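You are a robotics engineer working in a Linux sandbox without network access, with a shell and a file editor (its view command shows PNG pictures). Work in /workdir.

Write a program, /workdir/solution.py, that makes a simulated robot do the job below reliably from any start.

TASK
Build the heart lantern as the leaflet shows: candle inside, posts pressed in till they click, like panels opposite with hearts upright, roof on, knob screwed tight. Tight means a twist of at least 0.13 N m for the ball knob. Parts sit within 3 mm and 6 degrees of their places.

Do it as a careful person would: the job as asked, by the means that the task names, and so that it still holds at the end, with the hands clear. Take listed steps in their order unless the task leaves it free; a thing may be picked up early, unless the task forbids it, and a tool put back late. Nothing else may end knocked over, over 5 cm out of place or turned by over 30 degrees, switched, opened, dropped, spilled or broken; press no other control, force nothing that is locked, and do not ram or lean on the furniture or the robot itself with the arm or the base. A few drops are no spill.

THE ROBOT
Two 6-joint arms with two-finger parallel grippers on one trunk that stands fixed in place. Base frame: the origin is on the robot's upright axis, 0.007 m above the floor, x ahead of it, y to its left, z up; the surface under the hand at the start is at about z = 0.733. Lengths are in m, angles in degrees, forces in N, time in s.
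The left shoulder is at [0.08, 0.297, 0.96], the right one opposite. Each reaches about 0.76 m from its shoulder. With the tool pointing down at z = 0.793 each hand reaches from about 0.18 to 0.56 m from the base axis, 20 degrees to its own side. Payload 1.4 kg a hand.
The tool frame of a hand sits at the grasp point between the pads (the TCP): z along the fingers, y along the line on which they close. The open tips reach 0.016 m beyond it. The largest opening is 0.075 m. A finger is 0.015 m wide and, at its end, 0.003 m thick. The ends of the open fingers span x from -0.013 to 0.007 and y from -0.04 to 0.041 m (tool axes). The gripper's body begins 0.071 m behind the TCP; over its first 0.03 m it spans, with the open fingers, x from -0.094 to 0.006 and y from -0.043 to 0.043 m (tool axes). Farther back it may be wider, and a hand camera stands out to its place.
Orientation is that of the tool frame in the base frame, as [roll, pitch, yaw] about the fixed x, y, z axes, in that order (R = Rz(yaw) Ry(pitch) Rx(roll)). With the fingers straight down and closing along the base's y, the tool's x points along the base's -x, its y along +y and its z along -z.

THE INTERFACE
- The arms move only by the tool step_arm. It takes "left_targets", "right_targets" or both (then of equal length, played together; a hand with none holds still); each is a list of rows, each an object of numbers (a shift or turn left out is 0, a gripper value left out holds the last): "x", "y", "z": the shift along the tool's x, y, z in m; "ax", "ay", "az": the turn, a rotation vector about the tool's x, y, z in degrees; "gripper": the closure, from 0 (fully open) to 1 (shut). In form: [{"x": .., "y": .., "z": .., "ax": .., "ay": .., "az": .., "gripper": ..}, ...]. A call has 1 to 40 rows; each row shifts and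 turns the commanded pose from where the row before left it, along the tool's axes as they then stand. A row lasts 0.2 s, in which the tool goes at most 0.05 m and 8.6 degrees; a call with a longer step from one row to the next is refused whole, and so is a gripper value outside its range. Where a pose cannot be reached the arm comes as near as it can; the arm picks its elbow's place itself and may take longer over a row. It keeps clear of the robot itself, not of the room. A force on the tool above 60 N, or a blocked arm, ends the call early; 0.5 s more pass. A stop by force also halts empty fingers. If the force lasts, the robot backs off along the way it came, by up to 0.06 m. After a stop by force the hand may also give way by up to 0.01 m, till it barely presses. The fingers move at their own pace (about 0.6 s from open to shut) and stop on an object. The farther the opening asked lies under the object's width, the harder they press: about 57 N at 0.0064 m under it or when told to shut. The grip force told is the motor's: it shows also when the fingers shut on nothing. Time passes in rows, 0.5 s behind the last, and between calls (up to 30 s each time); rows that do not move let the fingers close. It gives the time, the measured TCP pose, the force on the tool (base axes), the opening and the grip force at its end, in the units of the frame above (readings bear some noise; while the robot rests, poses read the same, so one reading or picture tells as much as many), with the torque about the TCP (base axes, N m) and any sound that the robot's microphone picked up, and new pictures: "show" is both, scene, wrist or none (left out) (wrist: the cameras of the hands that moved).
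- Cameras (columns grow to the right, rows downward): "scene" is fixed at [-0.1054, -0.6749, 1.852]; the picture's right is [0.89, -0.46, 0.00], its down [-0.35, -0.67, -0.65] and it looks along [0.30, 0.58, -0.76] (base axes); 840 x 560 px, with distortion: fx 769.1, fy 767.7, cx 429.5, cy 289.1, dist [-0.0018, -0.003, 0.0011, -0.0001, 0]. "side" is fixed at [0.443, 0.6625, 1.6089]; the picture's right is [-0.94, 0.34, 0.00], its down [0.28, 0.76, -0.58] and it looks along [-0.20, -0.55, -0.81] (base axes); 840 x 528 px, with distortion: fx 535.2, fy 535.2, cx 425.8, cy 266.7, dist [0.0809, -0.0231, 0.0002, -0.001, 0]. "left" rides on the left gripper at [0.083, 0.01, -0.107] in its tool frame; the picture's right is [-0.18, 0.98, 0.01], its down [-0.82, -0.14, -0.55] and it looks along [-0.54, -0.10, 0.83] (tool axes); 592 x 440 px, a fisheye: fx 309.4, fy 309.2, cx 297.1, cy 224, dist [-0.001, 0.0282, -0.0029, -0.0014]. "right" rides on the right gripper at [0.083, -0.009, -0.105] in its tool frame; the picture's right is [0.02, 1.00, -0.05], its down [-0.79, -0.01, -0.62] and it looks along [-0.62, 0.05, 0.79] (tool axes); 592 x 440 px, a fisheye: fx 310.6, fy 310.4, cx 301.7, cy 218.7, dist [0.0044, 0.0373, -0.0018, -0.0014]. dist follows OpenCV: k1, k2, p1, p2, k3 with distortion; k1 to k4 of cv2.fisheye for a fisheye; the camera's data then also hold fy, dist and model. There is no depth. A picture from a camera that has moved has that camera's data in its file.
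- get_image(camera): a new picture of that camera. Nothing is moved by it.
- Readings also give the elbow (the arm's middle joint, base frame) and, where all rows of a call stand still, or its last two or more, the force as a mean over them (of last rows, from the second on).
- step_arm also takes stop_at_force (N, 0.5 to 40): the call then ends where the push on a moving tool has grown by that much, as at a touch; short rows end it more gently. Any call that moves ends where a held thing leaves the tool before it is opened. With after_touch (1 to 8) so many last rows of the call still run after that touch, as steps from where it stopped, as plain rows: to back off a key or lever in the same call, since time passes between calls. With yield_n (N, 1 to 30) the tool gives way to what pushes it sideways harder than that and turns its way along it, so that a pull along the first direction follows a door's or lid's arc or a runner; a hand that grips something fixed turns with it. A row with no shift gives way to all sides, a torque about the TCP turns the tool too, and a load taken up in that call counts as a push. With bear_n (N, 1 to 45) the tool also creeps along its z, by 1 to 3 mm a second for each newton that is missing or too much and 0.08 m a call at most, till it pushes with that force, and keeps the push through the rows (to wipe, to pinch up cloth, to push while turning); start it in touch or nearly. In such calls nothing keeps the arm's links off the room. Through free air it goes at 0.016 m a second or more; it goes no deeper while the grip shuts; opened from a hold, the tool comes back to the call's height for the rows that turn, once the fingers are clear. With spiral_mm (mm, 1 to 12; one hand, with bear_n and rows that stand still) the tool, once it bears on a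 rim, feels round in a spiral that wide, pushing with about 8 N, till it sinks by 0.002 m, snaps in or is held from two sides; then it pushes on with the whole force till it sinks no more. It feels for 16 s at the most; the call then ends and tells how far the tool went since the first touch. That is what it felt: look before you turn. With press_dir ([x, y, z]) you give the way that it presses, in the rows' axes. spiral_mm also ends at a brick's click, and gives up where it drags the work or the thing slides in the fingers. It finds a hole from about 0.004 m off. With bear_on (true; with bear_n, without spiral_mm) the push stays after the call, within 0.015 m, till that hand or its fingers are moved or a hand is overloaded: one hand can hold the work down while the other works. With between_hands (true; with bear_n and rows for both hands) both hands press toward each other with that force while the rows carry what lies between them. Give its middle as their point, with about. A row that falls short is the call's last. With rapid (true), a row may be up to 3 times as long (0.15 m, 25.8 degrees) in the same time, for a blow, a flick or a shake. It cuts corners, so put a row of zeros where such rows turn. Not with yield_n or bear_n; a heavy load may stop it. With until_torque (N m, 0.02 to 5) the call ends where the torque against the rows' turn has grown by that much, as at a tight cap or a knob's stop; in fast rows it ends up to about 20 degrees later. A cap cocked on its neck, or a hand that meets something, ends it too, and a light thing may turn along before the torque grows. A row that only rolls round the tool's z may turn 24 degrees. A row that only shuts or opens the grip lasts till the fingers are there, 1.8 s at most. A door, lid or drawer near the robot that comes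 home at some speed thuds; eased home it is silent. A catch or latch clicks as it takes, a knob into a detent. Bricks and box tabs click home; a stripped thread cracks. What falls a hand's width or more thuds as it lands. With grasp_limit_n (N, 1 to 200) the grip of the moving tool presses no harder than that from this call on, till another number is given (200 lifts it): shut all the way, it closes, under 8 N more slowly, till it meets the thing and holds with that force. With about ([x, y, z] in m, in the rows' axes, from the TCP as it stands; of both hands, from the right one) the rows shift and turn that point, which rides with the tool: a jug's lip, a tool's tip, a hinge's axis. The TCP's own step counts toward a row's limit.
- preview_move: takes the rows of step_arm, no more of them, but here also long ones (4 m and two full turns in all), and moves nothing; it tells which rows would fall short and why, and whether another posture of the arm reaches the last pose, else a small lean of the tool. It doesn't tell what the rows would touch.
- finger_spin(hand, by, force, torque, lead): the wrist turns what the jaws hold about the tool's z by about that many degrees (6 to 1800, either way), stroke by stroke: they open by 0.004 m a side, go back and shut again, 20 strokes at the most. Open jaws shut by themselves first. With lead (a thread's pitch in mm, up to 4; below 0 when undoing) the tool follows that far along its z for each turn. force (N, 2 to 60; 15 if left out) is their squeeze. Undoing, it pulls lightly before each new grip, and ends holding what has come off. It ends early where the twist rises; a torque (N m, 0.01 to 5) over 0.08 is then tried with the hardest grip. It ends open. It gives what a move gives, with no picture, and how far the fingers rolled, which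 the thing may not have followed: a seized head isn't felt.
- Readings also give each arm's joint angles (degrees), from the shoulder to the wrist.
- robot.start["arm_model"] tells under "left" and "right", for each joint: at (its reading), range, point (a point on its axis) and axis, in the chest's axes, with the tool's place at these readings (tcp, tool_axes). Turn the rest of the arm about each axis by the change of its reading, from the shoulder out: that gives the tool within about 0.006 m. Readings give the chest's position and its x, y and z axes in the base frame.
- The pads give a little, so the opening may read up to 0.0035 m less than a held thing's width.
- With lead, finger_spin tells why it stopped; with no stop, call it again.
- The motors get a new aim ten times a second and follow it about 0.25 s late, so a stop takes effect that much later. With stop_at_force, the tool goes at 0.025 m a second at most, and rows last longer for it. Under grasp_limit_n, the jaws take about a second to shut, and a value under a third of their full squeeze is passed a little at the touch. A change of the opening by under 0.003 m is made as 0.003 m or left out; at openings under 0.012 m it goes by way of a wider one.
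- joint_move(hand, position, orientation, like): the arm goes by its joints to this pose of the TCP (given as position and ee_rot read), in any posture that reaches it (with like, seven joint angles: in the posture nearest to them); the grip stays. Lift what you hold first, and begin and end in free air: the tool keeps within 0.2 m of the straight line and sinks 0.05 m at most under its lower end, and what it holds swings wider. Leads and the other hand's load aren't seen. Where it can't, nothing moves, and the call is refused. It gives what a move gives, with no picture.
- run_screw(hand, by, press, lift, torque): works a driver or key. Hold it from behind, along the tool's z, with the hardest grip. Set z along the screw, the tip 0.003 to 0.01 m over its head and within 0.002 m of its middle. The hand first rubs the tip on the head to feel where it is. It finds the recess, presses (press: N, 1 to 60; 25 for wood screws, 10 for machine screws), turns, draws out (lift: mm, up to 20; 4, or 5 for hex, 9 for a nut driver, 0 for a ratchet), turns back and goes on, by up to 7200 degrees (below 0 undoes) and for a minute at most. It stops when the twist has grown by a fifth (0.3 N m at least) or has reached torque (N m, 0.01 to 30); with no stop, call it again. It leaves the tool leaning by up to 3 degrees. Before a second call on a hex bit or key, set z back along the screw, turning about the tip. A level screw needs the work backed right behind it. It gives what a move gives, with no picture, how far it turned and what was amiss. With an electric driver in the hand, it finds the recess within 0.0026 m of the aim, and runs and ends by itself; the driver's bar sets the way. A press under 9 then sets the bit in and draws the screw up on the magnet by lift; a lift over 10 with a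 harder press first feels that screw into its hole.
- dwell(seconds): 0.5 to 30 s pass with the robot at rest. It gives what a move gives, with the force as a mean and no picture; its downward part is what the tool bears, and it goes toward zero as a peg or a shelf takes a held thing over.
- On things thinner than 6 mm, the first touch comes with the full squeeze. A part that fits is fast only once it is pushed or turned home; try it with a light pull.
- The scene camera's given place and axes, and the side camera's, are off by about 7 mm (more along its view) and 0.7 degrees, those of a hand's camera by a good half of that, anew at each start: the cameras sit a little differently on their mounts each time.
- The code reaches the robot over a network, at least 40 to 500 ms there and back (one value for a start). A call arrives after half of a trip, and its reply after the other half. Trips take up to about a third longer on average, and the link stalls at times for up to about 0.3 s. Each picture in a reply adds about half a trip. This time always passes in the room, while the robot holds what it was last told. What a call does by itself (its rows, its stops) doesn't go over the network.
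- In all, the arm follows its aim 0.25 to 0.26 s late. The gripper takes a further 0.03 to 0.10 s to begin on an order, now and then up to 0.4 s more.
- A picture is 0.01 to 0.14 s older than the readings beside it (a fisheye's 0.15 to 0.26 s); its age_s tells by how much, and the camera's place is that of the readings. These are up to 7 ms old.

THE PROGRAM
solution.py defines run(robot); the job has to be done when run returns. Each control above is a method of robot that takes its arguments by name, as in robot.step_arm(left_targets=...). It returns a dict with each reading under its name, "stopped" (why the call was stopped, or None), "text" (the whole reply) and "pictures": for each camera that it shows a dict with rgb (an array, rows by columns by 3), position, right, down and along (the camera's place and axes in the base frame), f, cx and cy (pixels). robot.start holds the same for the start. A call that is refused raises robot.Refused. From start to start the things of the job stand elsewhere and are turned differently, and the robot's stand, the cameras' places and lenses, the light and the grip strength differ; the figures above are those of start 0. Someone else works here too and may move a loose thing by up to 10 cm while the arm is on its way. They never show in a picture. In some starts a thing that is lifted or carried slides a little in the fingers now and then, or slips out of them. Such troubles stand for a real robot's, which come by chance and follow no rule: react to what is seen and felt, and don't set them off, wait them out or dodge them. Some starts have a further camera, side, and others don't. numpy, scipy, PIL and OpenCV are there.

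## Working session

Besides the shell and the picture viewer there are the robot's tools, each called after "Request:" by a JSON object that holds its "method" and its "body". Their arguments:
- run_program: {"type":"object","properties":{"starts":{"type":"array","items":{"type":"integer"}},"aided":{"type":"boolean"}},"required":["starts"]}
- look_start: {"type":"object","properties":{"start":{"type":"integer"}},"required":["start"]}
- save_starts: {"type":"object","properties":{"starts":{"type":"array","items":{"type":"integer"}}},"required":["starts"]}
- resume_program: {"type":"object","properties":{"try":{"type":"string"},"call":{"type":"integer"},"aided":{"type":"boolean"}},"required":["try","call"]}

Start 0 reads:
time_s: 0.0
left_position: [0.3065, 0.2492, 0.9652]
left_ee_rot: [-179.7, 0.1, -179.9]
left_wrist_force: [0.4, 0.2, 0.4]
left_moment: [-0.03, 0.02, -0.01]
left_finger_gap: 0.075
left_finger_force: 0.0
left_joint angles: [9.7, 4.9, 0.0, 102.8, 72.1, 89.7, 9.8]
left_elbow: [0.1018, 0.293, 1.2231]
right_position: [0.2965, -0.4057, 0.9636]
right_ee_rot: [-179.4, -0.2, 179.9]
right_wrist_force: [0.5, 1.0, -0.3]
right_moment: [0.02, -0.01, -0.02]
right_finger_gap: 0.075
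right_finger_force: 0.2
right_joint angles: [-20.3, 6.1, 0.0, 101.9, 71.9, 90.7, -20.1]
right_elbow: [0.105, -0.3171, 1.223]
chest position: [-0.0001, 0.0001, 0.9599]
chest axes: [[1.0, 0.0, 0.0], [0.0, 1.0, 0.0], [0.0, 0.0, 1.0]]
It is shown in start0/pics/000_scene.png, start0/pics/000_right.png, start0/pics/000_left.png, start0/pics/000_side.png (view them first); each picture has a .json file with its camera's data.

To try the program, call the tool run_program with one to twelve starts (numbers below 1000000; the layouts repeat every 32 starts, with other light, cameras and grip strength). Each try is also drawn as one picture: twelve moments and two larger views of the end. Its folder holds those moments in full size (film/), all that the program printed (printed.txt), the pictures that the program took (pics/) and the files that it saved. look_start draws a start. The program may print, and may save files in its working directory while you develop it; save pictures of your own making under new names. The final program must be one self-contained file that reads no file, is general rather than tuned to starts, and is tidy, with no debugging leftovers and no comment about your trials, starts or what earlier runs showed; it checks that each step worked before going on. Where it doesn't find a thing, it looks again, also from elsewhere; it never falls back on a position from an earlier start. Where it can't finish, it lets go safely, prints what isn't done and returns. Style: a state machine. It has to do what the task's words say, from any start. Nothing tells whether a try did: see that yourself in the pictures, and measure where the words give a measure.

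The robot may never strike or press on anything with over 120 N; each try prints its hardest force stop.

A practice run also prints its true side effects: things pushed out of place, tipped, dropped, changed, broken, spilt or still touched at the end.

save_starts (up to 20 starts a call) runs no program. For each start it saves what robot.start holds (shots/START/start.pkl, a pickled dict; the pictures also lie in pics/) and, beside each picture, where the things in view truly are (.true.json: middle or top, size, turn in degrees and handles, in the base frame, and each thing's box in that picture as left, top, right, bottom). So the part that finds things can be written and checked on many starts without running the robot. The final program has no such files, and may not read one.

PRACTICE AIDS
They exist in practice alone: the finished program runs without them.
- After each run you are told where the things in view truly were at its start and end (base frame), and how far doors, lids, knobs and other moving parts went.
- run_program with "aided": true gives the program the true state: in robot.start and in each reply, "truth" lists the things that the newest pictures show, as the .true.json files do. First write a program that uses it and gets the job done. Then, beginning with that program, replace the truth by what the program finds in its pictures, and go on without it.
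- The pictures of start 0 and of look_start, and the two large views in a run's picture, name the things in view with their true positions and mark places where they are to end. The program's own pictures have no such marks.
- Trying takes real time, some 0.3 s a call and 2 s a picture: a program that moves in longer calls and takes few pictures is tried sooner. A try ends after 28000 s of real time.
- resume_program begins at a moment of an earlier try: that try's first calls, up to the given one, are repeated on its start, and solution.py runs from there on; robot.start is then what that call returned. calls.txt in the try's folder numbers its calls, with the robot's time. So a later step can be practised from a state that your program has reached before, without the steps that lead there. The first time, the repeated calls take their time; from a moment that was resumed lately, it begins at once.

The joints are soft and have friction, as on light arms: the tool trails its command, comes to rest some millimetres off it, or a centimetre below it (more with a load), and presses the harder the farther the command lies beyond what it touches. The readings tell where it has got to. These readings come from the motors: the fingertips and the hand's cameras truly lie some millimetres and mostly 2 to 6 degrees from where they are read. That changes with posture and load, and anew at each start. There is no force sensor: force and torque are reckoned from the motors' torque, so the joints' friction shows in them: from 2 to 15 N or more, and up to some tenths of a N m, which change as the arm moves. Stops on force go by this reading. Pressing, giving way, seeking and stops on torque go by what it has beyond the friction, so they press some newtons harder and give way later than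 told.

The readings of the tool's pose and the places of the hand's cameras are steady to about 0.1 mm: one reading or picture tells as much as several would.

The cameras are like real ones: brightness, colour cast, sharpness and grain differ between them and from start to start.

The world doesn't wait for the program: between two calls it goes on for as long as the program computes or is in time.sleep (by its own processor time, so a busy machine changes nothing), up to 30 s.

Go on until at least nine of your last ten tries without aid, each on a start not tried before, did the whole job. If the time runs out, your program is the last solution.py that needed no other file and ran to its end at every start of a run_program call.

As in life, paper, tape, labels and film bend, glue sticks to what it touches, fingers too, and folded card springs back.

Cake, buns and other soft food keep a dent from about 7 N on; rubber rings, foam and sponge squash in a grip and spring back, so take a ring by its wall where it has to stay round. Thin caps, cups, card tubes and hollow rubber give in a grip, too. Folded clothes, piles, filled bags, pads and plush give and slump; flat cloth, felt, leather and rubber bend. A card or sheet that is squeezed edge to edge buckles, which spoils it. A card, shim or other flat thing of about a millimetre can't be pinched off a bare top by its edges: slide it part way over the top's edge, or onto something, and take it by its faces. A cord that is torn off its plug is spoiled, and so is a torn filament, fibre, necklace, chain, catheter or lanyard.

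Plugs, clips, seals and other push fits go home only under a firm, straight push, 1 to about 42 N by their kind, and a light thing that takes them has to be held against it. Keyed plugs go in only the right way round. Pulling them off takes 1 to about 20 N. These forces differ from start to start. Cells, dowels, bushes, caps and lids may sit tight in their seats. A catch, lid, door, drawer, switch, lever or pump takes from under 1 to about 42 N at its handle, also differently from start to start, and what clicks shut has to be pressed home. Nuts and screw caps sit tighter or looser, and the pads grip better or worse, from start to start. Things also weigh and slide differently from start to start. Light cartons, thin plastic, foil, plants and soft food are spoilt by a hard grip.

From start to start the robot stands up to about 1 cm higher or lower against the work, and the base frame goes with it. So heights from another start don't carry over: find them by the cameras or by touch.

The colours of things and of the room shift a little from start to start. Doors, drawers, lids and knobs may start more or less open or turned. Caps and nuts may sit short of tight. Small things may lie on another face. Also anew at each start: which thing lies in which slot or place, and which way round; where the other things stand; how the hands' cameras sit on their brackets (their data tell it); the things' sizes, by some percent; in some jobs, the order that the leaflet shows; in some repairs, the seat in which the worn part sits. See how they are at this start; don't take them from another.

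```bash
cd /workdir; ls -laR . | head -50; cat start0/pics/*.json; nproc; free -g; python3 -c "import cv2, scipy, numpy; print(cv2.__version__, scipy.__version__, numpy.__version__)"; pip list 2>/dev/null
```

```text
.:
total 16
drwxr-xr-x  4 agent agent 4096 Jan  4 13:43 .
drwxr-xr-x 22 root  root  4096 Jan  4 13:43 ..
drwxr-xr-x  2 agent agent 4096 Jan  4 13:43 pics
drwxr-xr-x  3 agent agent 4096 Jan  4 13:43 start0

./pics:
total 8
drwxr-xr-x 2 agent agent 4096 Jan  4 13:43 .
drwxr-xr-x 4 agent agent 4096 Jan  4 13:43 ..

./start0:
total 12
drwxr-xr-x 3 agent agent 4096 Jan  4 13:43 .
drwxr-xr-x 4 agent agent 4096 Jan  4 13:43 ..
drwxr-xr-x 2 agent agent 4096 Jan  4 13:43 pics

./start0/pics:
total 2168
drwxr-xr-x 2 agent agent   4096 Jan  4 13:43 .
drwxr-xr-x 3 agent agent   4096 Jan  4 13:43 ..
-rw-r--r-- 1 agent agent    276 Jan  1  1970 000_left.json
-rw-r--r-- 1 agent agent 379304 Jan  1  1970 000_left.png
-rw-r--r-- 1 agent agent    276 Jan  1  1970 000_right.json
-rw-r--r-- 1 agent agent 402762 Jan  1  1970 000_right.png
-rw-r--r-- 1 agent agent    276 Jan  1  1970 000_scene.json
-rw-r--r-- 1 agent agent 690503 Jan  1  1970 000_scene.png
-rw-r--r-- 1 agent agent    273 Jan  1  1970 000_side.json
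-rw-r--r-- 1 agent agent 713774 Jan  1  1970 000_side.png
{"position": [0.2227, 0.2595, 1.0729], "right": [0.1737, 0.9847, -0.013], "down": [0.8213, -0.1375, 0.5537], "along": [0.5435, -0.1068, -0.8326], "f": 309.4, "cx": 297.1, "cy": 224.0, "fy": 309.2, "dist": [-0.001, 0.0282, -0.0029, -0.0014], "model": "fisheye", "age_s": 0.197}{"position": [0.2145, -0.4134, 1.069], "right": [-0.0207, 0.9992, 0.0345], "down": [0.7886, -0.0049, 0.6149], "along": [0.6147, 0.0398, -0.7878], "f": 310.6, "cx": 301.7, "cy": 218.7, "fy": 310.4, "dist": [0.0044, 0.0373, -0.0018, -0.0014], "model": "fisheye", "age_s": 0.183}{"position": [-0.1054, -0.6749, 1.852], "right": [0.8884, -0.459, 0.0], "down": [-0.348, -0.6737, -0.6519], "along": [0.2992, 0.5792, -0.7583], "f": 769.1, "cx": 429.5, "cy": 289.1, "fy": 767.7, "dist": [-0.0018, -0.003, 0.0011, -0.0001, 0], "model": "radial", "age_s": 0.037}{"position": [0.443, 0.6625, 1.6089], "right": [-0.94, 0.3412, 0.0], "down": [0.2774, 0.7641, -0.5824], "along": [-0.1987, -0.5475, -0.8129], "f": 535.2, "cx": 425.8, "cy": 266.7, "fy": 535.2, "dist": [0.0809, -0.0231, 0.0002, -0.001, 0], "model": "radial", "age_s": 0.049}2
               total        used        free      shared  buff/cache   available
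Mem:               3           0           3           0           0           3
Swap:              0           0           0
4.12.0 1.16.1 2.3.5
```

View /workdir/start0/pics/000_scene.png

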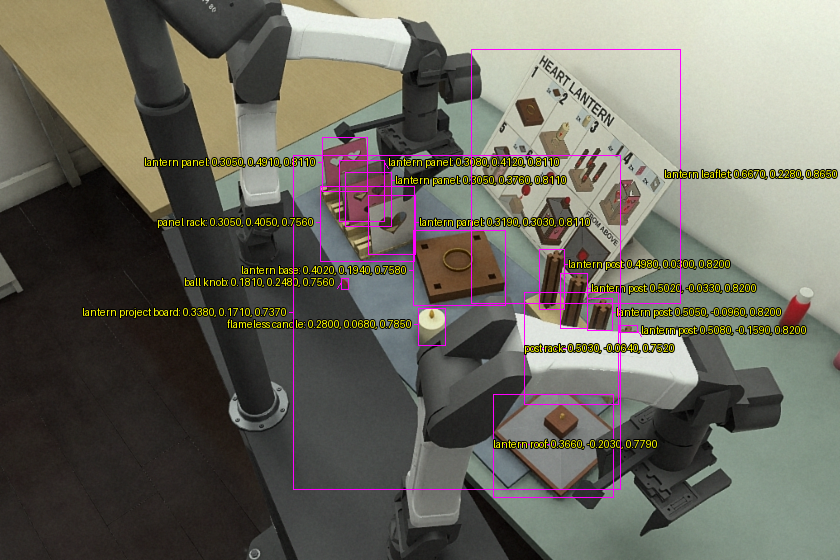

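View /workdir/start0/pics/000_right.png

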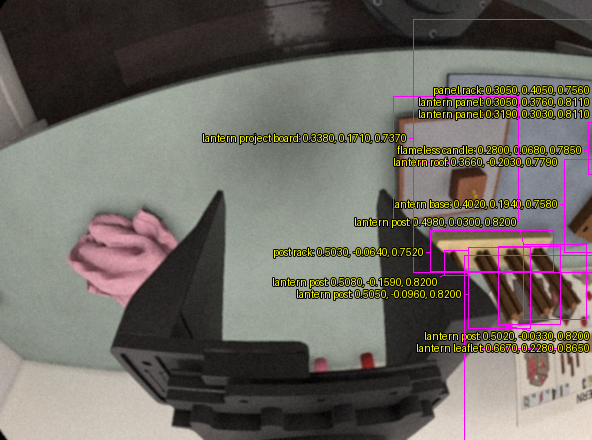

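View /workdir/start0/pics/000_left.png

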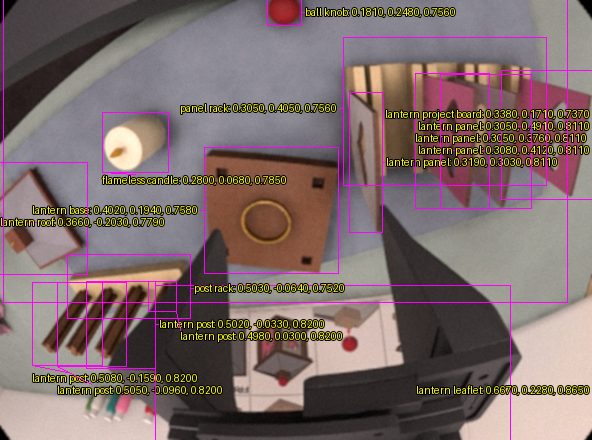

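View /workdir/start0/pics/000_side.png

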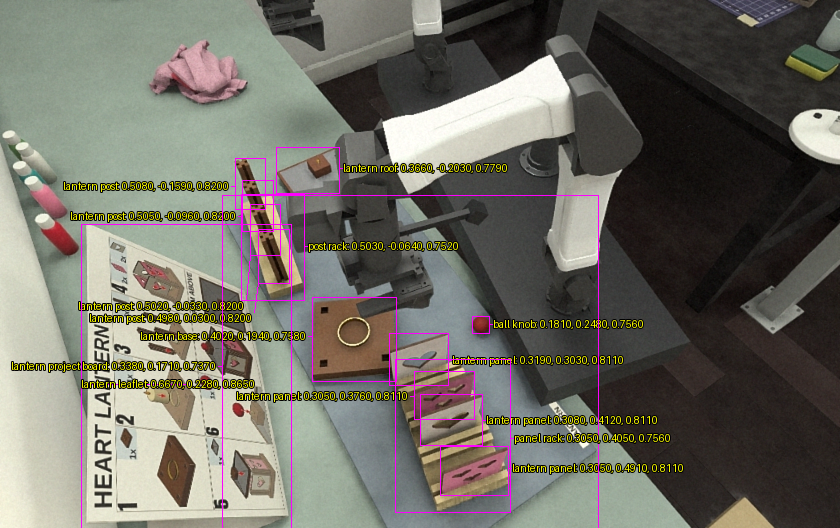

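Request:
{"method": "save_starts", "body": {"starts": [0,1,2,3,4,5,6,7,8,9,10,11,12,13,14,15]}}

```text
shots/0: start.pkl, pics/000_scene.true.json, pics/000_right.true.json, pics/000_left.true.json, pics/000_side.true.json
shots/1: start.pkl, pics/000_scene.true.json, pics/000_right.true.json, pics/000_left.true.json, pics/000_side.true.json
shots/2: start.pkl, pics/000_scene.true.json, pics/000_right.true.json, pics/000_left.true.json, pics/000_side.true.json
shots/3: start.pkl, pics/000_scene.true.json, pics/000_right.true.json, pics/000_left.true.json, pics/000_side.true.json
shots/4: start.pkl, pics/000_scene.true.json, pics/000_right.true.json, pics/000_left.true.json, pics/000_side.true.json
shots/5: start.pkl, pics/000_scene.true.json, pics/000_right.true.json, pics/000_left.true.json, pics/000_side.true.json
shots/6: start.pkl, pics/000_scene.true.json, pics/000_right.true.json, pics/000_left.true.json, pics/000_side.true.json
shots/7: start.pkl, pics/000_scene.true.json, pics/000_right.true.json, pics/000_left.true.json, pics/000_side.true.json
shots/8: start.pkl, pics/000_scene.true.json, pics/000_right.true.json, pics/000_left.true.json, pics/000_side.true.json
shots/9: start.pkl, pics/000_scene.true.json, pics/000_right.true.json, pics/000_left.true.json, pics/000_side.true.json
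shots/10: start.pkl, pics/000_scene.true.json, pics/000_right.true.json, pics/000_left.true.json, pics/000_side.true.json
shots/11: start.pkl, pics/000_scene.true.json, pics/000_right.true.json, pics/000_left.true.json, pics/000_side.true.json
shots/12: start.pkl, pics/000_scene.true.json, pics/000_right.true.json, pics/000_left.true.json, pics/000_side.true.json
shots/13: start.pkl, pics/000_scene.true.json, pics/000_right.true.json, pics/000_left.true.json, pics/000_side.true.json
shots/14: start.pkl, pics/000_scene.true.json, pics/000_right.true.json, pics/000_left.true.json, pics/000_side.true.json
shots/15: start.pkl, pics/000_scene.true.json, pics/000_right.true.json, pics/000_left.true.json, pics/000_side.true.json
```

Request:
{"method": "save_starts", "body": {"starts": [16,17,18,19,20,21,22,23,24,25,26,27,28,29,30,31]}}

```text
shots/16: start.pkl, pics/000_scene.true.json, pics/000_right.true.json, pics/000_left.true.json, pics/000_side.true.json
shots/17: start.pkl, pics/000_scene.true.json, pics/000_right.true.json, pics/000_left.true.json, pics/000_side.true.json
shots/18: start.pkl, pics/000_scene.true.json, pics/000_right.true.json, pics/000_left.true.json, pics/000_side.true.json
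shots/19: start.pkl, pics/000_scene.true.json, pics/000_right.true.json, pics/000_left.true.json, pics/000_side.true.json
shots/20: start.pkl, pics/000_scene.true.json, pics/000_right.true.json, pics/000_left.true.json, pics/000_side.true.json
shots/21: start.pkl, pics/000_scene.true.json, pics/000_right.true.json, pics/000_left.true.json, pics/000_side.true.json
shots/22: start.pkl, pics/000_scene.true.json, pics/000_right.true.json, pics/000_left.true.json, pics/000_side.true.json
shots/23: start.pkl, pics/000_scene.true.json, pics/000_right.true.json, pics/000_left.true.json, pics/000_side.true.json
shots/24: start.pkl, pics/000_scene.true.json, pics/000_right.true.json, pics/000_left.true.json, pics/000_side.true.json
shots/25: start.pkl, pics/000_scene.true.json, pics/000_right.true.json, pics/000_left.true.json, pics/000_side.true.json
shots/26: start.pkl, pics/000_scene.true.json, pics/000_right.true.json, pics/000_left.true.json, pics/000_side.true.json
shots/27: start.pkl, pics/000_scene.true.json, pics/000_right.true.json, pics/000_left.true.json, pics/000_side.true.json
shots/28: start.pkl, pics/000_scene.true.json, pics/000_right.true.json, pics/000_left.true.json, pics/000_side.true.json
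shots/29: start.pkl, pics/000_scene.true.json, pics/000_right.true.json, pics/000_left.true.json, pics/000_side.true.json
shots/30: start.pkl, pics/000_scene.true.json, pics/000_right.true.json, pics/000_left.true.json, pics/000_side.true.json
shots/31: start.pkl, pics/000_scene.true.json, pics/000_right.true.json, pics/000_left.true.json, pics/000_side.true.json
```

```bash
cd /workdir; mkdir -p v; cat > sheet.py <<'E'
import sys,cv2,numpy as np
def sheet(files,out,cols=3,scale=1.0,crop=None):
    ims=[]
    for f in files:
        im=cv2.imread(f) if isinstance(f,str) else f
        if crop: im=im[crop[1]:crop[3],crop[0]:crop[2]]
        im=cv2.resize(im,None,fx=scale,fy=scale,interpolation=cv2.INTER_CUBIC if scale>1 else cv2.INTER_AREA)
        if isinstance(f,str): cv2.putText(im,f[-28:],(3,14),0,0.45,(0,255,255),1)
        ims.append(im)
    h=max(i.shape[0] for i in ims);w=max(i.shape[1] for i in ims)
    rows=(len(ims)+cols-1)//cols
    S=np.zeros((rows*h,cols*w,3),np.uint8)
    for k,i in enumerate(ims): S[k//cols*h:k//cols*h+i.shape[0],k%cols*w:k%cols*w+i.shape[1]]=i
    cv2.imwrite(out,S)
if __name__=='__main__':
    sheet(sys.argv[4:],sys.argv[1],int(sys.argv[2]),float(sys.argv[3]))
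E
python3 -c "
import pickle,cv2
from sheet import sheet
d=pickle.load(open('shots/0/start.pkl','rb'))
im=d['pictures']['scene']['rgb'][:,:,::-1]
cv2.imwrite('v/a.png',cv2.resize(im[40:340,300:700],None,fx=4,fy=4,interpolation=cv2.INTER_CUBIC))
sheet([f'shots/{i}/pics/000_scene.png' for i in range(1,7)],'v/b.png',2,1)
"
python3 - <<'E'
import json,glob,pickle
for s in range(32):
    T={}
    for f in glob.glob(f'/workdir/shots/{s}/pics/*.true.json'):
        for t in json.load(open(f))['things']:
            T[(t['name'],tuple(t['centre']))]=t
    d=pickle.load(open(f'/workdir/shots/{s}/start.pkl','rb'))
    print('---',s,list(d['pictures']),d['left_position'],d['right_position'],d['pictures']['scene']['position'])
    if s<4:
      for k in sorted(T):
        t=T[k]; print('  ',t['name'],t['centre'],t['size'],t['yaw'],t['tilt'],t['foot_top_z'],{a:b for a,b in t.items() if a not in('name','centre','size','yaw','tilt','foot_top_z','box')})
E
```

```text
--- 0 ['scene', 'right', 'left', 'side'] [0.3065, 0.2492, 0.9652] [0.2965, -0.4057, 0.9636] [-0.1054 -0.6749  1.852 ]
   ball knob [0.181, 0.248, 0.756] [0.032, 0.032, 0.029] 86.0 0 [0.741, 0.77] {}
   flameless candle [0.28, 0.068, 0.785] [0.047, 0.047, 0.086] 42.0 0 [0.741, 0.828] {}
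   lantern base [0.402, 0.194, 0.758] [0.143, 0.143, 0.033] 76.0 0 [0.741, 0.774] {}
   lantern leaflet [0.667, 0.228, 0.865] [0.418, 0.192, 0.264] -90.0 0 [0.733, 0.997] {}
   lantern panel [0.305, 0.376, 0.811] [0.092, 0.004, 0.123] 0.0 0 [0.75, 0.873] {}
   lantern panel [0.305, 0.491, 0.811] [0.092, 0.004, 0.123] 180.0 0 [0.75, 0.873] {}
   lantern panel [0.308, 0.412, 0.811] [0.092, 0.004, 0.123] -1.0 0 [0.75, 0.873] {}
   lantern panel [0.319, 0.303, 0.811] [0.092, 0.004, 0.123] 0.0 0 [0.75, 0.873] {}
   lantern post [0.498, 0.03, 0.82] [0.021, 0.021, 0.139] -87.0 0 [0.751, 0.89] {}
   lantern post [0.502, -0.033, 0.82] [0.021, 0.021, 0.139] -174.0 0 [0.751, 0.89] {}
   lantern post [0.505, -0.096, 0.82] [0.021, 0.021, 0.139] 99.0 0 [0.751, 0.89] {}
   lantern post [0.508, -0.159, 0.82] [0.021, 0.021, 0.139] -81.0 0 [0.751, 0.89] {}
   lantern project board [0.338, 0.171, 0.737] [0.765, 0.338, 0.009] -78.0 0 [0.733, 0.741] {}
   lantern roof [0.366, -0.203, 0.779] [0.149, 0.149, 0.076] -76.0 0 [0.741, 0.817] {}
   panel rack [0.305, 0.405, 0.756] [0.21, 0.116, 0.029] 90.0 0 [0.741, 0.771] {}
   post rack [0.503, -0.064, 0.752] [0.242, 0.063, 0.022] 93.0 0 [0.741, 0.764] {}
--- 1 ['scene', 'right', 'left', 'side'] [0.2979, 0.1559, 0.9703] [0.2804, -0.4354, 0.9653] [ 0.369  -0.6752  1.5358]
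   ball knob [0.608, 0.034, 0.76] [0.03, 0.03, 0.028] 172.0 0 [0.746, 0.774] {}
   flameless candle [0.557, 0.174, 0.788] [0.045, 0.045, 0.083] 4.0 0 [0.746, 0.829] {}
   lantern base [0.379, 0.089, 0.762] [0.137, 0.137, 0.031] -170.0 0 [0.746, 0.778] {}
   lantern panel [0.366, 0.244, 0.813] [0.089, 0.004, 0.118] -17.0 0 [0.754, 0.873] {}
   lantern panel [0.383, 0.297, 0.813] [0.089, 0.004, 0.118] -17.0 0 [0.754, 0.873] {}
   lantern panel [0.399, 0.35, 0.813] [0.089, 0.004, 0.118] -17.0 0 [0.754, 0.873] {}
   lantern panel [0.415, 0.403, 0.813] [0.089, 0.004, 0.118] -17.0 0 [0.754, 0.873] {}
   lantern post [0.544, -0.073, 0.822] [0.02, 0.02, 0.133] -68.0 0 [0.755, 0.889] {}
   lantern post [0.567, -0.129, 0.822] [0.02, 0.02, 0.133] -68.0 0 [0.755, 0.889] {}
   lantern post [0.59, -0.185, 0.822] [0.02, 0.02, 0.133] -68.0 0 [0.755, 0.889] {}
   lantern post [0.613, -0.241, 0.822] [0.02, 0.02, 0.133] -68.0 0 [0.755, 0.889] {}
   lantern project board [0.433, 0.076, 0.742] [0.8, 0.354, 0.009] -76.0 0 [0.738, 0.746] {}
   lantern roof [0.359, -0.104, 0.783] [0.143, 0.143, 0.073] -79.0 0 [0.746, 0.819] {}
   panel rack [0.391, 0.324, 0.76] [0.202, 0.111, 0.028] 73.0 0 [0.746, 0.775] {}
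--- 2 ['scene', 'right', 'left', 'side'] [0.2959, 0.4117, 0.9821] [0.3406, -0.289, 0.9813] [0.6827 0.7047 1.4123]
   ball knob [0.382, -0.207, 0.772] [0.029, 0.029, 0.027] -71.0 0 [0.758, 0.785] {}
   flameless candle [0.412, 0.313, 0.798] [0.044, 0.044, 0.081] -117.0 0 [0.758, 0.839] {}
   lantern base [0.375, -0.019, 0.773] [0.134, 0.134, 0.03] -97.0 0 [0.758, 0.789] {}
   lantern panel [0.422, 0.146, 0.823] [0.086, 0.004, 0.115] 95.0 0 [0.766, 0.881] {}
   lantern panel [0.476, 0.151, 0.823] [0.086, 0.004, 0.115] 95.0 0 [0.766, 0.881] {}
   lantern panel [0.53, 0.156, 0.823] [0.086, 0.004, 0.115] 95.0 0 [0.766, 0.881] {}
   lantern panel [0.568, 0.153, 0.823] [0.086, 0.004, 0.115] 94.0 0 [0.766, 0.881] {}
   lantern post [0.495, -0.247, 0.832] [0.02, 0.02, 0.13] -89.0 0 [0.767, 0.897] {}
   lantern post [0.496, -0.306, 0.832] [0.02, 0.02, 0.13] -5.0 0 [0.767, 0.897] {}
   lantern post [0.497, -0.365, 0.832] [0.02, 0.02, 0.13] -173.0 0 [0.767, 0.897] {}
   lantern post [0.498, -0.424, 0.832] [0.02, 0.02, 0.13] -89.0 0 [0.767, 0.897] {}
   lantern project board [0.432, -0.053, 0.754] [0.788, 0.342, 0.009] -101.0 0 [0.749, 0.758] {}
   lantern roof [0.334, -0.331, 0.793] [0.139, 0.139, 0.071] 8.0 0 [0.758, 0.829] {}
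   panel rack [0.503, 0.154, 0.772] [0.196, 0.108, 0.027] -175.0 0 [0.758, 0.786] {}
   post rack [0.496, -0.335, 0.768] [0.226, 0.059, 0.021] 91.0 0 [0.758, 0.779] {}
--- 3 ['scene', 'right', 'left', 'side'] [0.3127, 0.3615, 0.9727] [0.242, -0.3093, 1.0063] [0.6784 0.6127 1.4119]
   ball knob [0.307, -0.05, 0.764] [0.03, 0.03, 0.028] 29.0 0 [0.75, 0.778] {}
   flameless candle [0.542, -0.157, 0.791] [0.045, 0.045, 0.083] 54.0 0 [0.75, 0.832] {}
   lantern base [0.414, -0.138, 0.765] [0.137, 0.137, 0.031] -128.0 0 [0.75, 0.781] {}
   lantern panel [0.472, 0.024, 0.817] [0.089, 0.004, 0.118] 173.0 0 [0.758, 0.876] {}
   lantern panel [0.478, 0.079, 0.817] [0.089, 0.004, 0.118] 173.0 0 [0.758, 0.876] {}
   lantern panel [0.478, 0.107, 0.817] [0.089, 0.004, 0.118] -174.0 0 [0.758, 0.876] {}
   lantern panel [0.491, 0.189, 0.817] [0.089, 0.004, 0.118] 173.0 0 [0.758, 0.876] {}
   lantern post [0.438, -0.462, 0.825] [0.02, 0.02, 0.133] -107.0 0 [0.759, 0.892] {}
   lantern post [0.456, -0.405, 0.825] [0.02, 0.02, 0.133] -11.0 0 [0.759, 0.892] {}
   lantern post [0.473, -0.347, 0.825] [0.02, 0.02, 0.133] 162.0 0 [0.759, 0.892] {}
   lantern post [0.491, -0.289, 0.825] [0.02, 0.02, 0.133] 67.0 0 [0.759, 0.892] {}
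   lantern project board [0.416, -0.137, 0.746] [0.781, 0.343, 0.008] -101.0 0 [0.741, 0.75] {}
   lantern roof [0.278, -0.47, 0.786] [0.143, 0.143, 0.073] 110.0 0 [0.75, 0.822] {}
   panel rack [0.481, 0.106, 0.764] [0.201, 0.111, 0.028] -97.0 0 [0.75, 0.778] {}
   post rack [0.464, -0.376, 0.76] [0.232, 0.06, 0.021] 73.0 0 [0.75, 0.771] {}
--- 4 ['scene', 'right', 'left', 'side'] [0.2662, 0.4615, 0.9794] [0.2588, -0.4666, 0.9798] [0.2214 0.5489 1.6808]
--- 5 ['scene', 'right', 'left', 'side'] [0.3011, 0.146, 0.9787] [0.3066, -0.3013, 0.9776] [ 0.7996 -0.2938  1.5791]
--- 6 ['scene', 'right', 'left', 'side'] [0.3175, 0.1047, 0.9672] [0.2583, -0.4665, 0.9653] [ 0.4597 -0.6814  1.5417]
--- 7 ['scene', 'right', 'left', 'side'] [0.2964, 0.2587, 0.9634] [0.308, -0.2984, 0.9635] [ 0.8841 -0.6726  1.6784]
--- 8 ['scene', 'right', 'left', 'side'] [0.2539, 0.1007, 1.0129] [0.3062, -0.3012, 1.0118] [0.5122 0.4378 1.6136]
--- 9 ['scene', 'right', 'left', 'side'] [0.2628, 0.4598, 1.0164] [0.2597, -0.4631, 1.0242] [0.4328 0.6163 1.6564]
--- 10 ['scene', 'right', 'left', 'side'] [0.2679, 0.3203, 1.0322] [0.3092, -0.3758, 0.9591] [ 0.4928 -0.5272  1.6076]
--- 11 ['scene', 'right', 'left', 'side'] [0.3009, 0.4, 0.9611] [0.3407, -0.2684, 0.9631] [0.6995 0.5976 1.4453]
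--- 12 ['scene', 'right', 'left', 'side'] [0.2933, 0.1603, 0.9753] [0.2749, -0.444, 0.9729] [ 0.2396 -0.6127  1.593 ]
--- 13 ['scene', 'right', 'left', 'side'] [0.346, 0.193, 0.9638] [0.312, -0.1203, 0.9883] [-0.4548  0.7175  2.1771]
--- 14 ['scene', 'right', 'left', 'side'] [0.2883, 0.4251, 1.0022] [0.33, -0.2178, 0.9641] [0.5768 0.646  1.5648]
--- 15 ['scene', 'right', 'left', 'side'] [0.3099, 0.1271, 0.9819] [0.3183, -0.1022, 0.9809] [0.5742 0.8967 1.6961]
--- 16 ['scene', 'right', 'left', 'side'] [0.3155, 0.1127, 0.9808] [0.2479, -0.4824, 0.9804] [ 0.4689 -0.7992  1.4417]
--- 17 ['scene', 'right', 'left', 'side'] [0.2925, 0.4207, 0.9614] [0.3399, -0.2013, 0.9624] [0.164  0.5076 1.6202]
--- 18 ['scene', 'right', 'left', 'side'] [0.3165, 0.3484, 0.963] [0.2498, -0.3009, 1.0264] [0.5021 0.5206 1.5732]
--- 19 ['scene', 'right', 'left', 'side'] [0.3193, 0.2336, 1.0292] [0.2912, -0.4154, 0.97] [ 0.1826 -0.5624  1.604 ]
--- 20 ['scene', 'right', 'left', 'side'] [0.3398, 0.2018, 0.9764] [0.2813, -0.4291, 0.9725] [ 0.8425 -0.5504  1.3991]
--- 21 ['scene', 'right', 'left', 'side'] [0.3396, 0.2012, 0.9626] [0.2732, -0.4481, 0.9596] [ 0.2406 -0.5394  1.6654]
--- 22 ['scene', 'right', 'left', 'side'] [0.316, 0.1146, 0.9804] [0.257, -0.4723, 0.9792] [0.6651 0.6596 1.4212]
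--- 23 ['scene', 'right', 'left', 'side'] [0.2945, 0.4067, 0.9762] [0.3535, -0.2368, 0.9775] [0.4381 0.572  1.5974]
--- 24 ['scene', 'right', 'left', 'side'] [0.3042, 0.2536, 1.0111] [0.2967, -0.4033, 0.9707] [ 0.4763 -0.5801  1.5837]
--- 25 ['scene', 'right', 'left', 'side'] [0.3051, 0.39, 0.9623] [0.1985, -0.5214, 0.9627] [0.1776 0.4703 1.6434]
--- 26 ['scene', 'right', 'left', 'side'] [0.3411, 0.196, 0.9623] [0.3232, -0.0856, 0.9629] [0.8379 0.0294 1.6263]
--- 27 ['scene', 'right', 'left', 'side'] [0.3458, 0.189, 0.964] [0.3125, -0.1132, 0.9637] [ 0.7418 -0.1621  1.5848]
--- 28 ['scene', 'right', 'left', 'side'] [0.2717, -0.008, 0.9698] [0.2585, -0.2989, 0.969] [ 0.6161 -0.6646  1.6   ]
--- 29 ['scene', 'right', 'left', 'side'] [0.3081, 0.3748, 0.9789] [0.31, -0.3038, 0.9806] [0.4074 0.5953 1.5655]
--- 30 ['scene', 'right', 'left', 'side'] [0.2708, 0.0413, 0.9706] [0.323, -0.2269, 1.0287] [-0.2173  1.0887  1.9061]
--- 31 ['scene', 'right', 'left', 'side'] [0.3092, 0.371, 0.964] [0.2878, -0.2691, 0.9641] [0.3218 0.6981 1.912 ]
```

View /workdir/v/a.png

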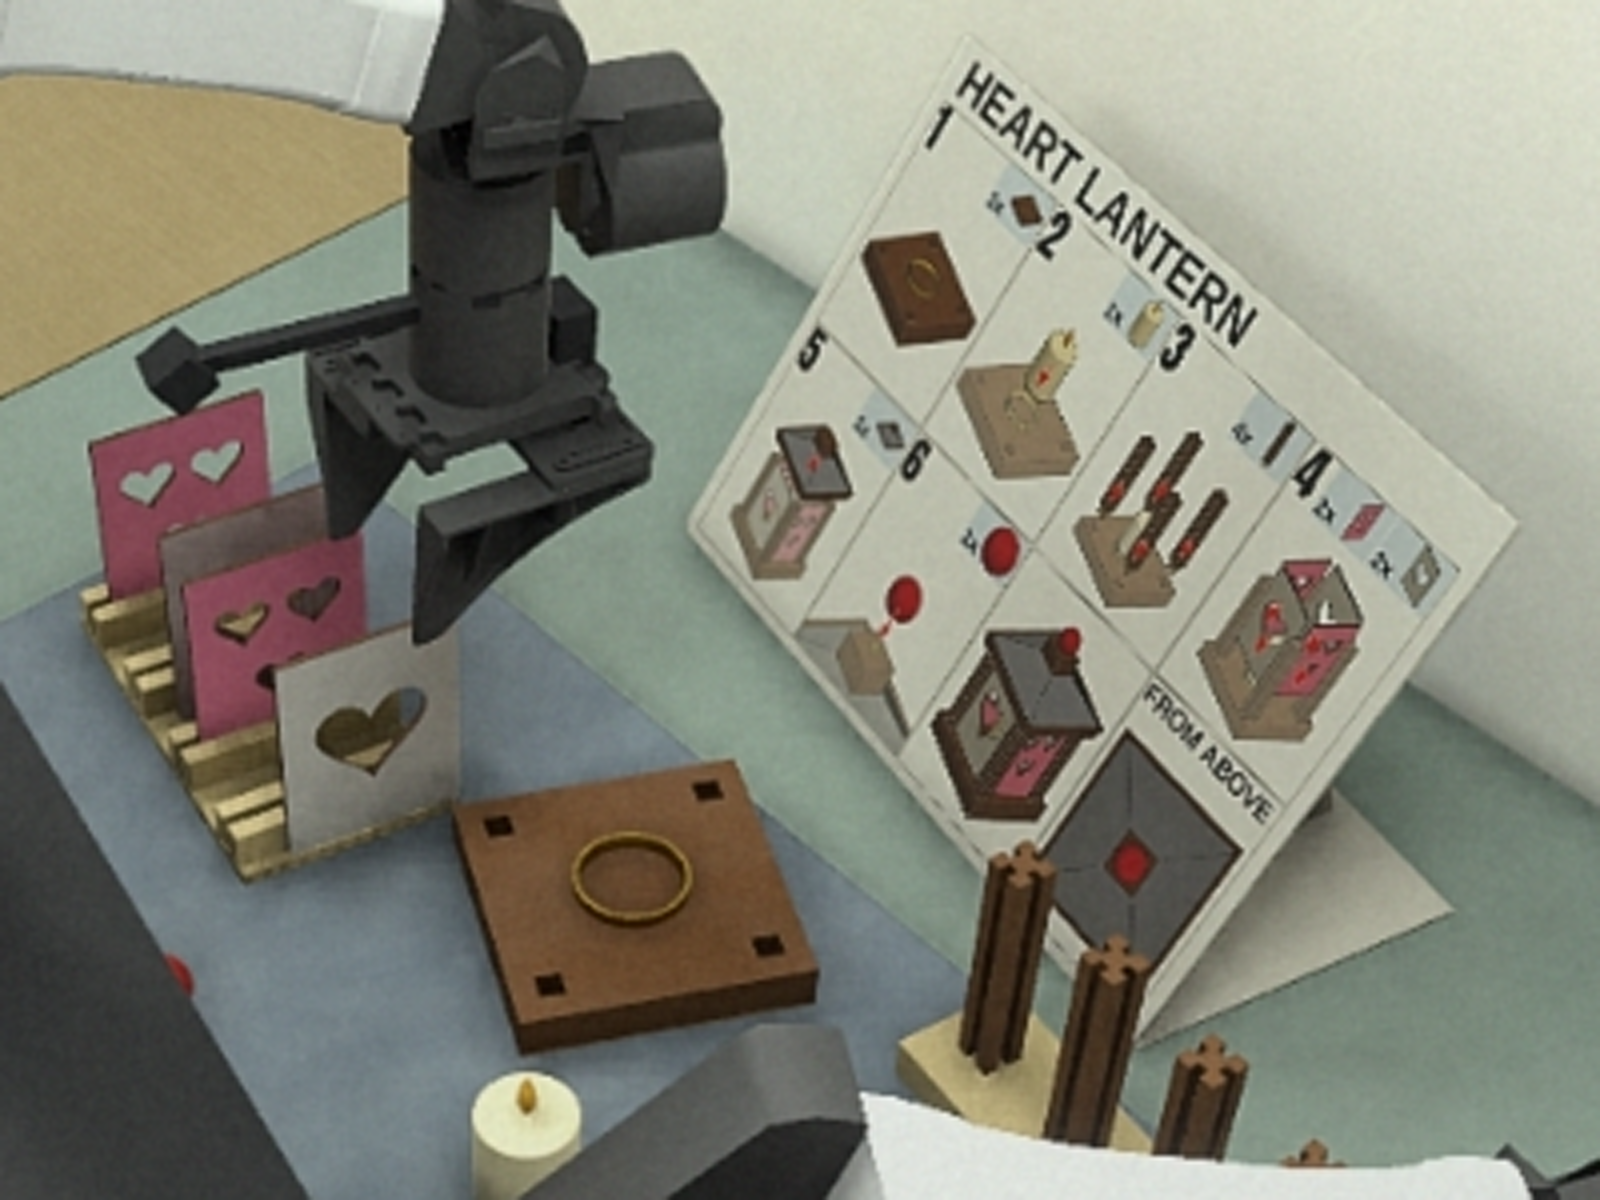

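View /workdir/v/b.png

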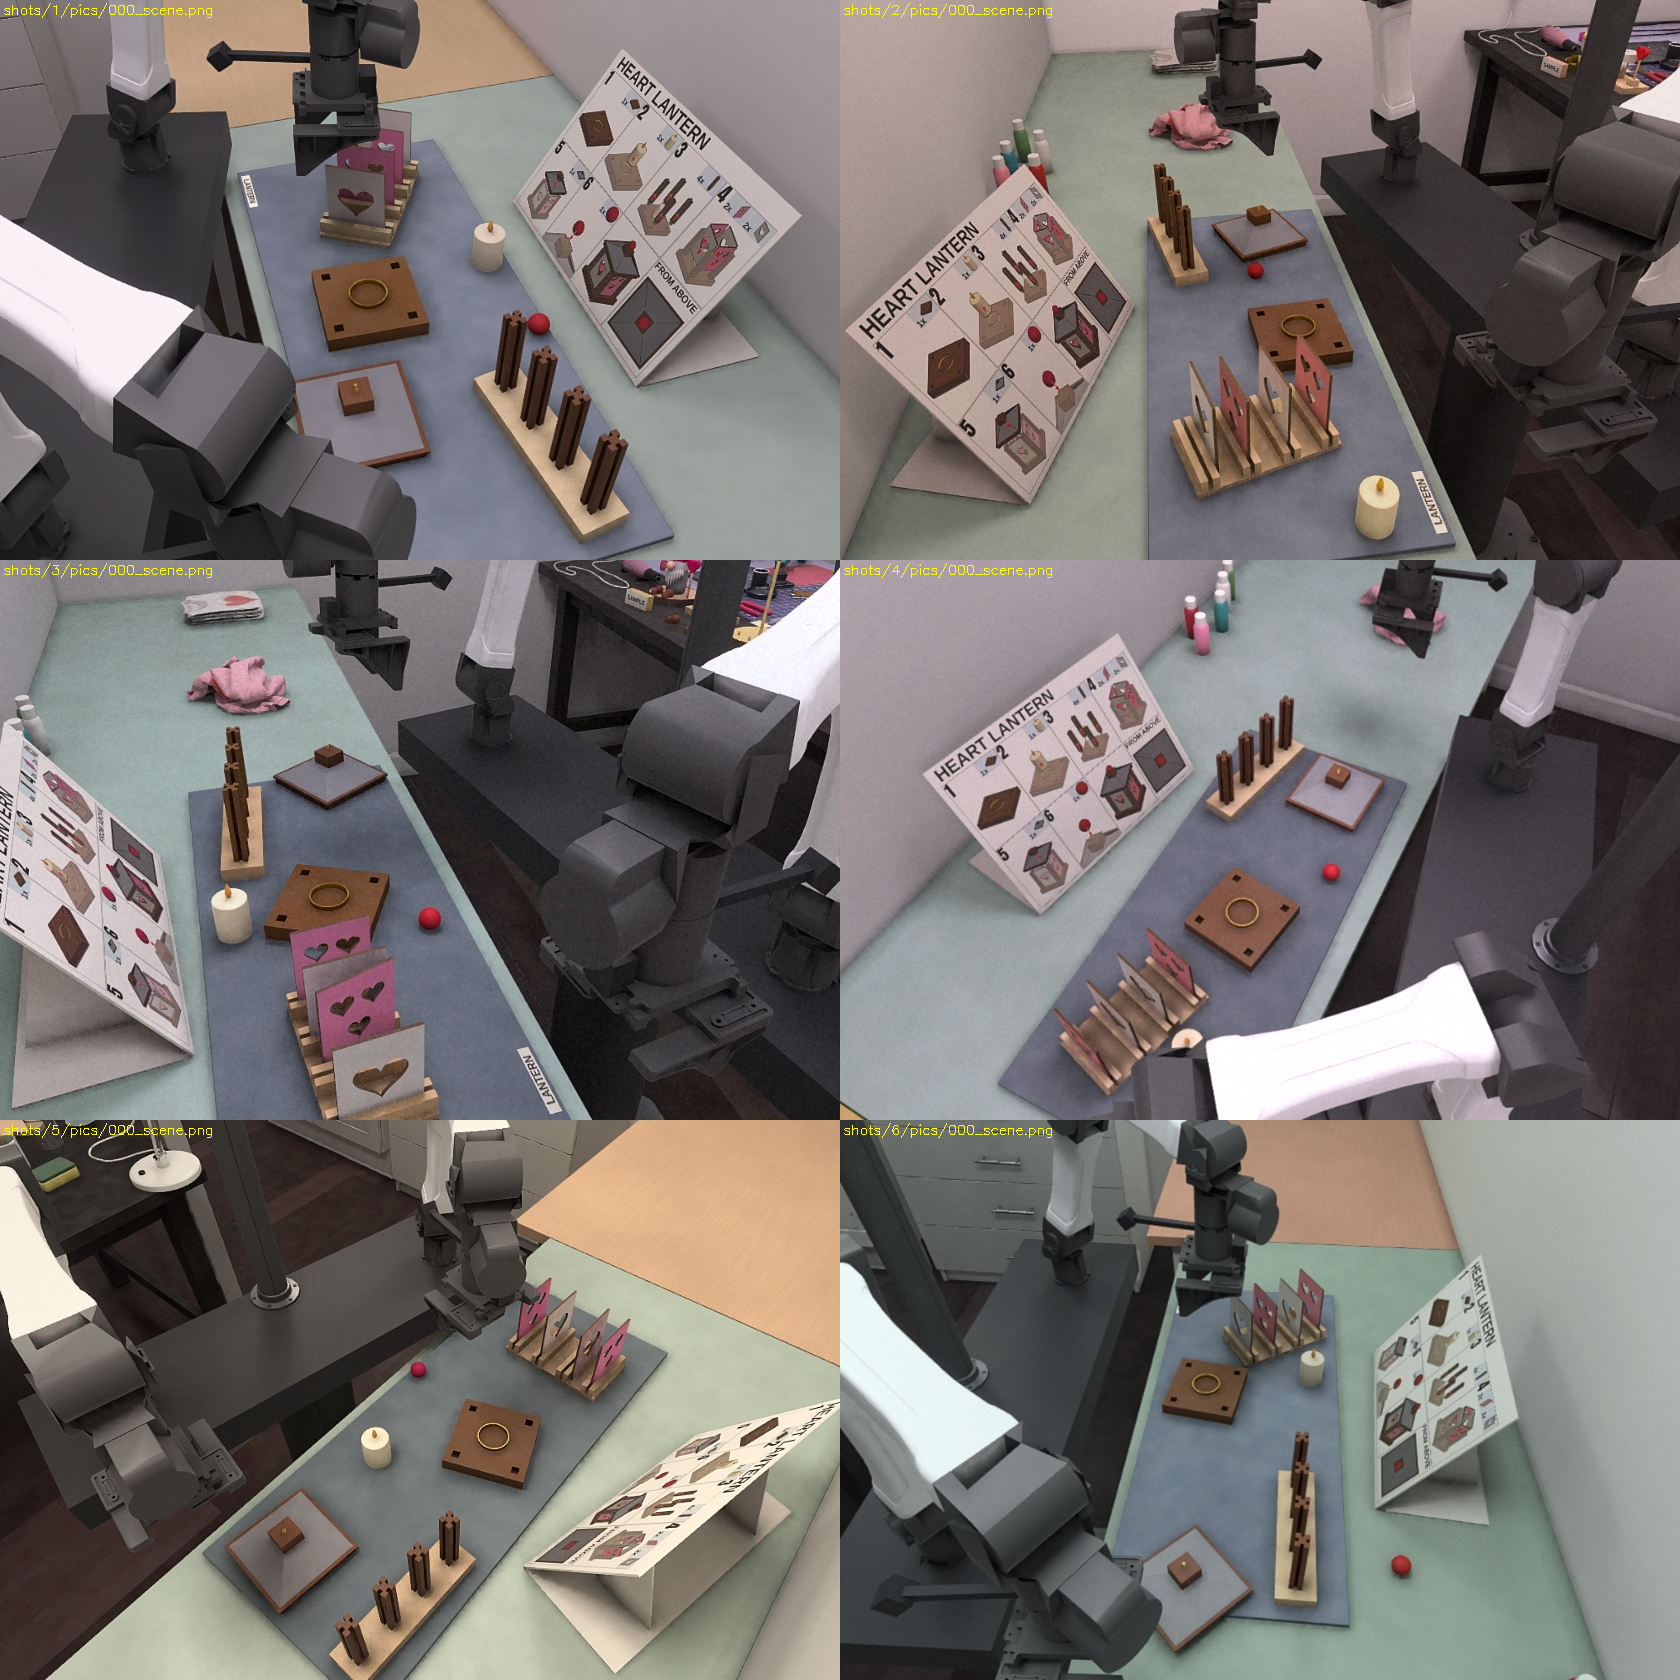

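```bash
cd /workdir; cat > truth.py <<'E'
import json,glob,pickle,numpy as np
def truth(s):
    T={}
    for f in glob.glob(f'/workdir/shots/{s}/pics/*.true.json'):
        for t in json.load(open(f))['things']:
            T[(t['name'],tuple(t['centre']))]=t
    return [T[k] for k in sorted(T)]
def start(s): return pickle.load(open(f'/workdir/shots/{s}/start.pkl','rb'))
E
python3 - <<'E'
import cv2,numpy as np
from truth import *
from sheet import sheet
ims=[]
col={'lantern base':(30,80,150),'flameless candle':(0,200,200),'lantern panel':(180,0,255),'lantern post':(0,0,0),'lantern roof':(128,128,128),'ball knob':(0,0,255),'lantern project board':(255,100,0),'panel rack':(0,160,0),'post rack':(0,160,0),'lantern leaflet':(200,200,0)}
for s in range(32):
    im=np.full((240,400,3),255,np.uint8)
    P=lambda x,y:(int(200-y*290),int(235-x*290))
    for sg in(1,-1):
        for r in(0.01,0.2,0.45,0.55): cv2.circle(im,P(.06,.3*sg),int(r*290),(220,220,220),1)
    names=[]
    for t in truth(s):
        a=np.radians(t['yaw']);R=np.array([[np.cos(a),-np.sin(a)],[np.sin(a),np.cos(a)]])
        c=np.array([[1,1],[1,-1],[-1,-1],[-1,1]])*np.array(t['size'][:2])/2@R.T+t['centre'][:2]
        cv2.polylines(im,[np.array([P(*p) for p in c])],True,col.get(t['name'],(0,0,0)),1)
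        names.append(t['name'])
        if t['tilt'] or t['name'] not in col: print(s,t)
    cv2.putText(im,str(s),(3,14),0,.5,(0,0,0));cv2.rectangle(im,(0,0),(399,239),(0,0,0))
    ims.append(im)
    g=lambda n:[t for t in truth(s) if t['name']==n]
    print(s,len(names),[ (g(n)[0]['size'],g(n)[0]['foot_top_z']) for n in('lantern base','lantern post','lantern panel')], g('ball knob')[0]['foot_top_z'][0],g('flameless candle')[0]['foot_top_z'][0],g('lantern roof')[0]['foot_top_z'][0])
sheet(ims,'v/a.png',4)
E
```

```text
0 16 [([0.143, 0.143, 0.033], [0.741, 0.774]), ([0.021, 0.021, 0.139], [0.751, 0.89]), ([0.092, 0.004, 0.123], [0.75, 0.873])] 0.741 0.741 0.741
1 14 [([0.137, 0.137, 0.031], [0.746, 0.778]), ([0.02, 0.02, 0.133], [0.755, 0.889]), ([0.089, 0.004, 0.118], [0.754, 0.873])] 0.746 0.746 0.746
2 15 [([0.134, 0.134, 0.03], [0.758, 0.789]), ([0.02, 0.02, 0.13], [0.767, 0.897]), ([0.086, 0.004, 0.115], [0.766, 0.881])] 0.758 0.758 0.758
3 15 [([0.137, 0.137, 0.031], [0.75, 0.781]), ([0.02, 0.02, 0.133], [0.759, 0.892]), ([0.089, 0.004, 0.118], [0.758, 0.876])] 0.75 0.75 0.75Traceback (most recent call last):
  File "<stdin>", line 13, in <module>
KeyError: 'yaw'
```

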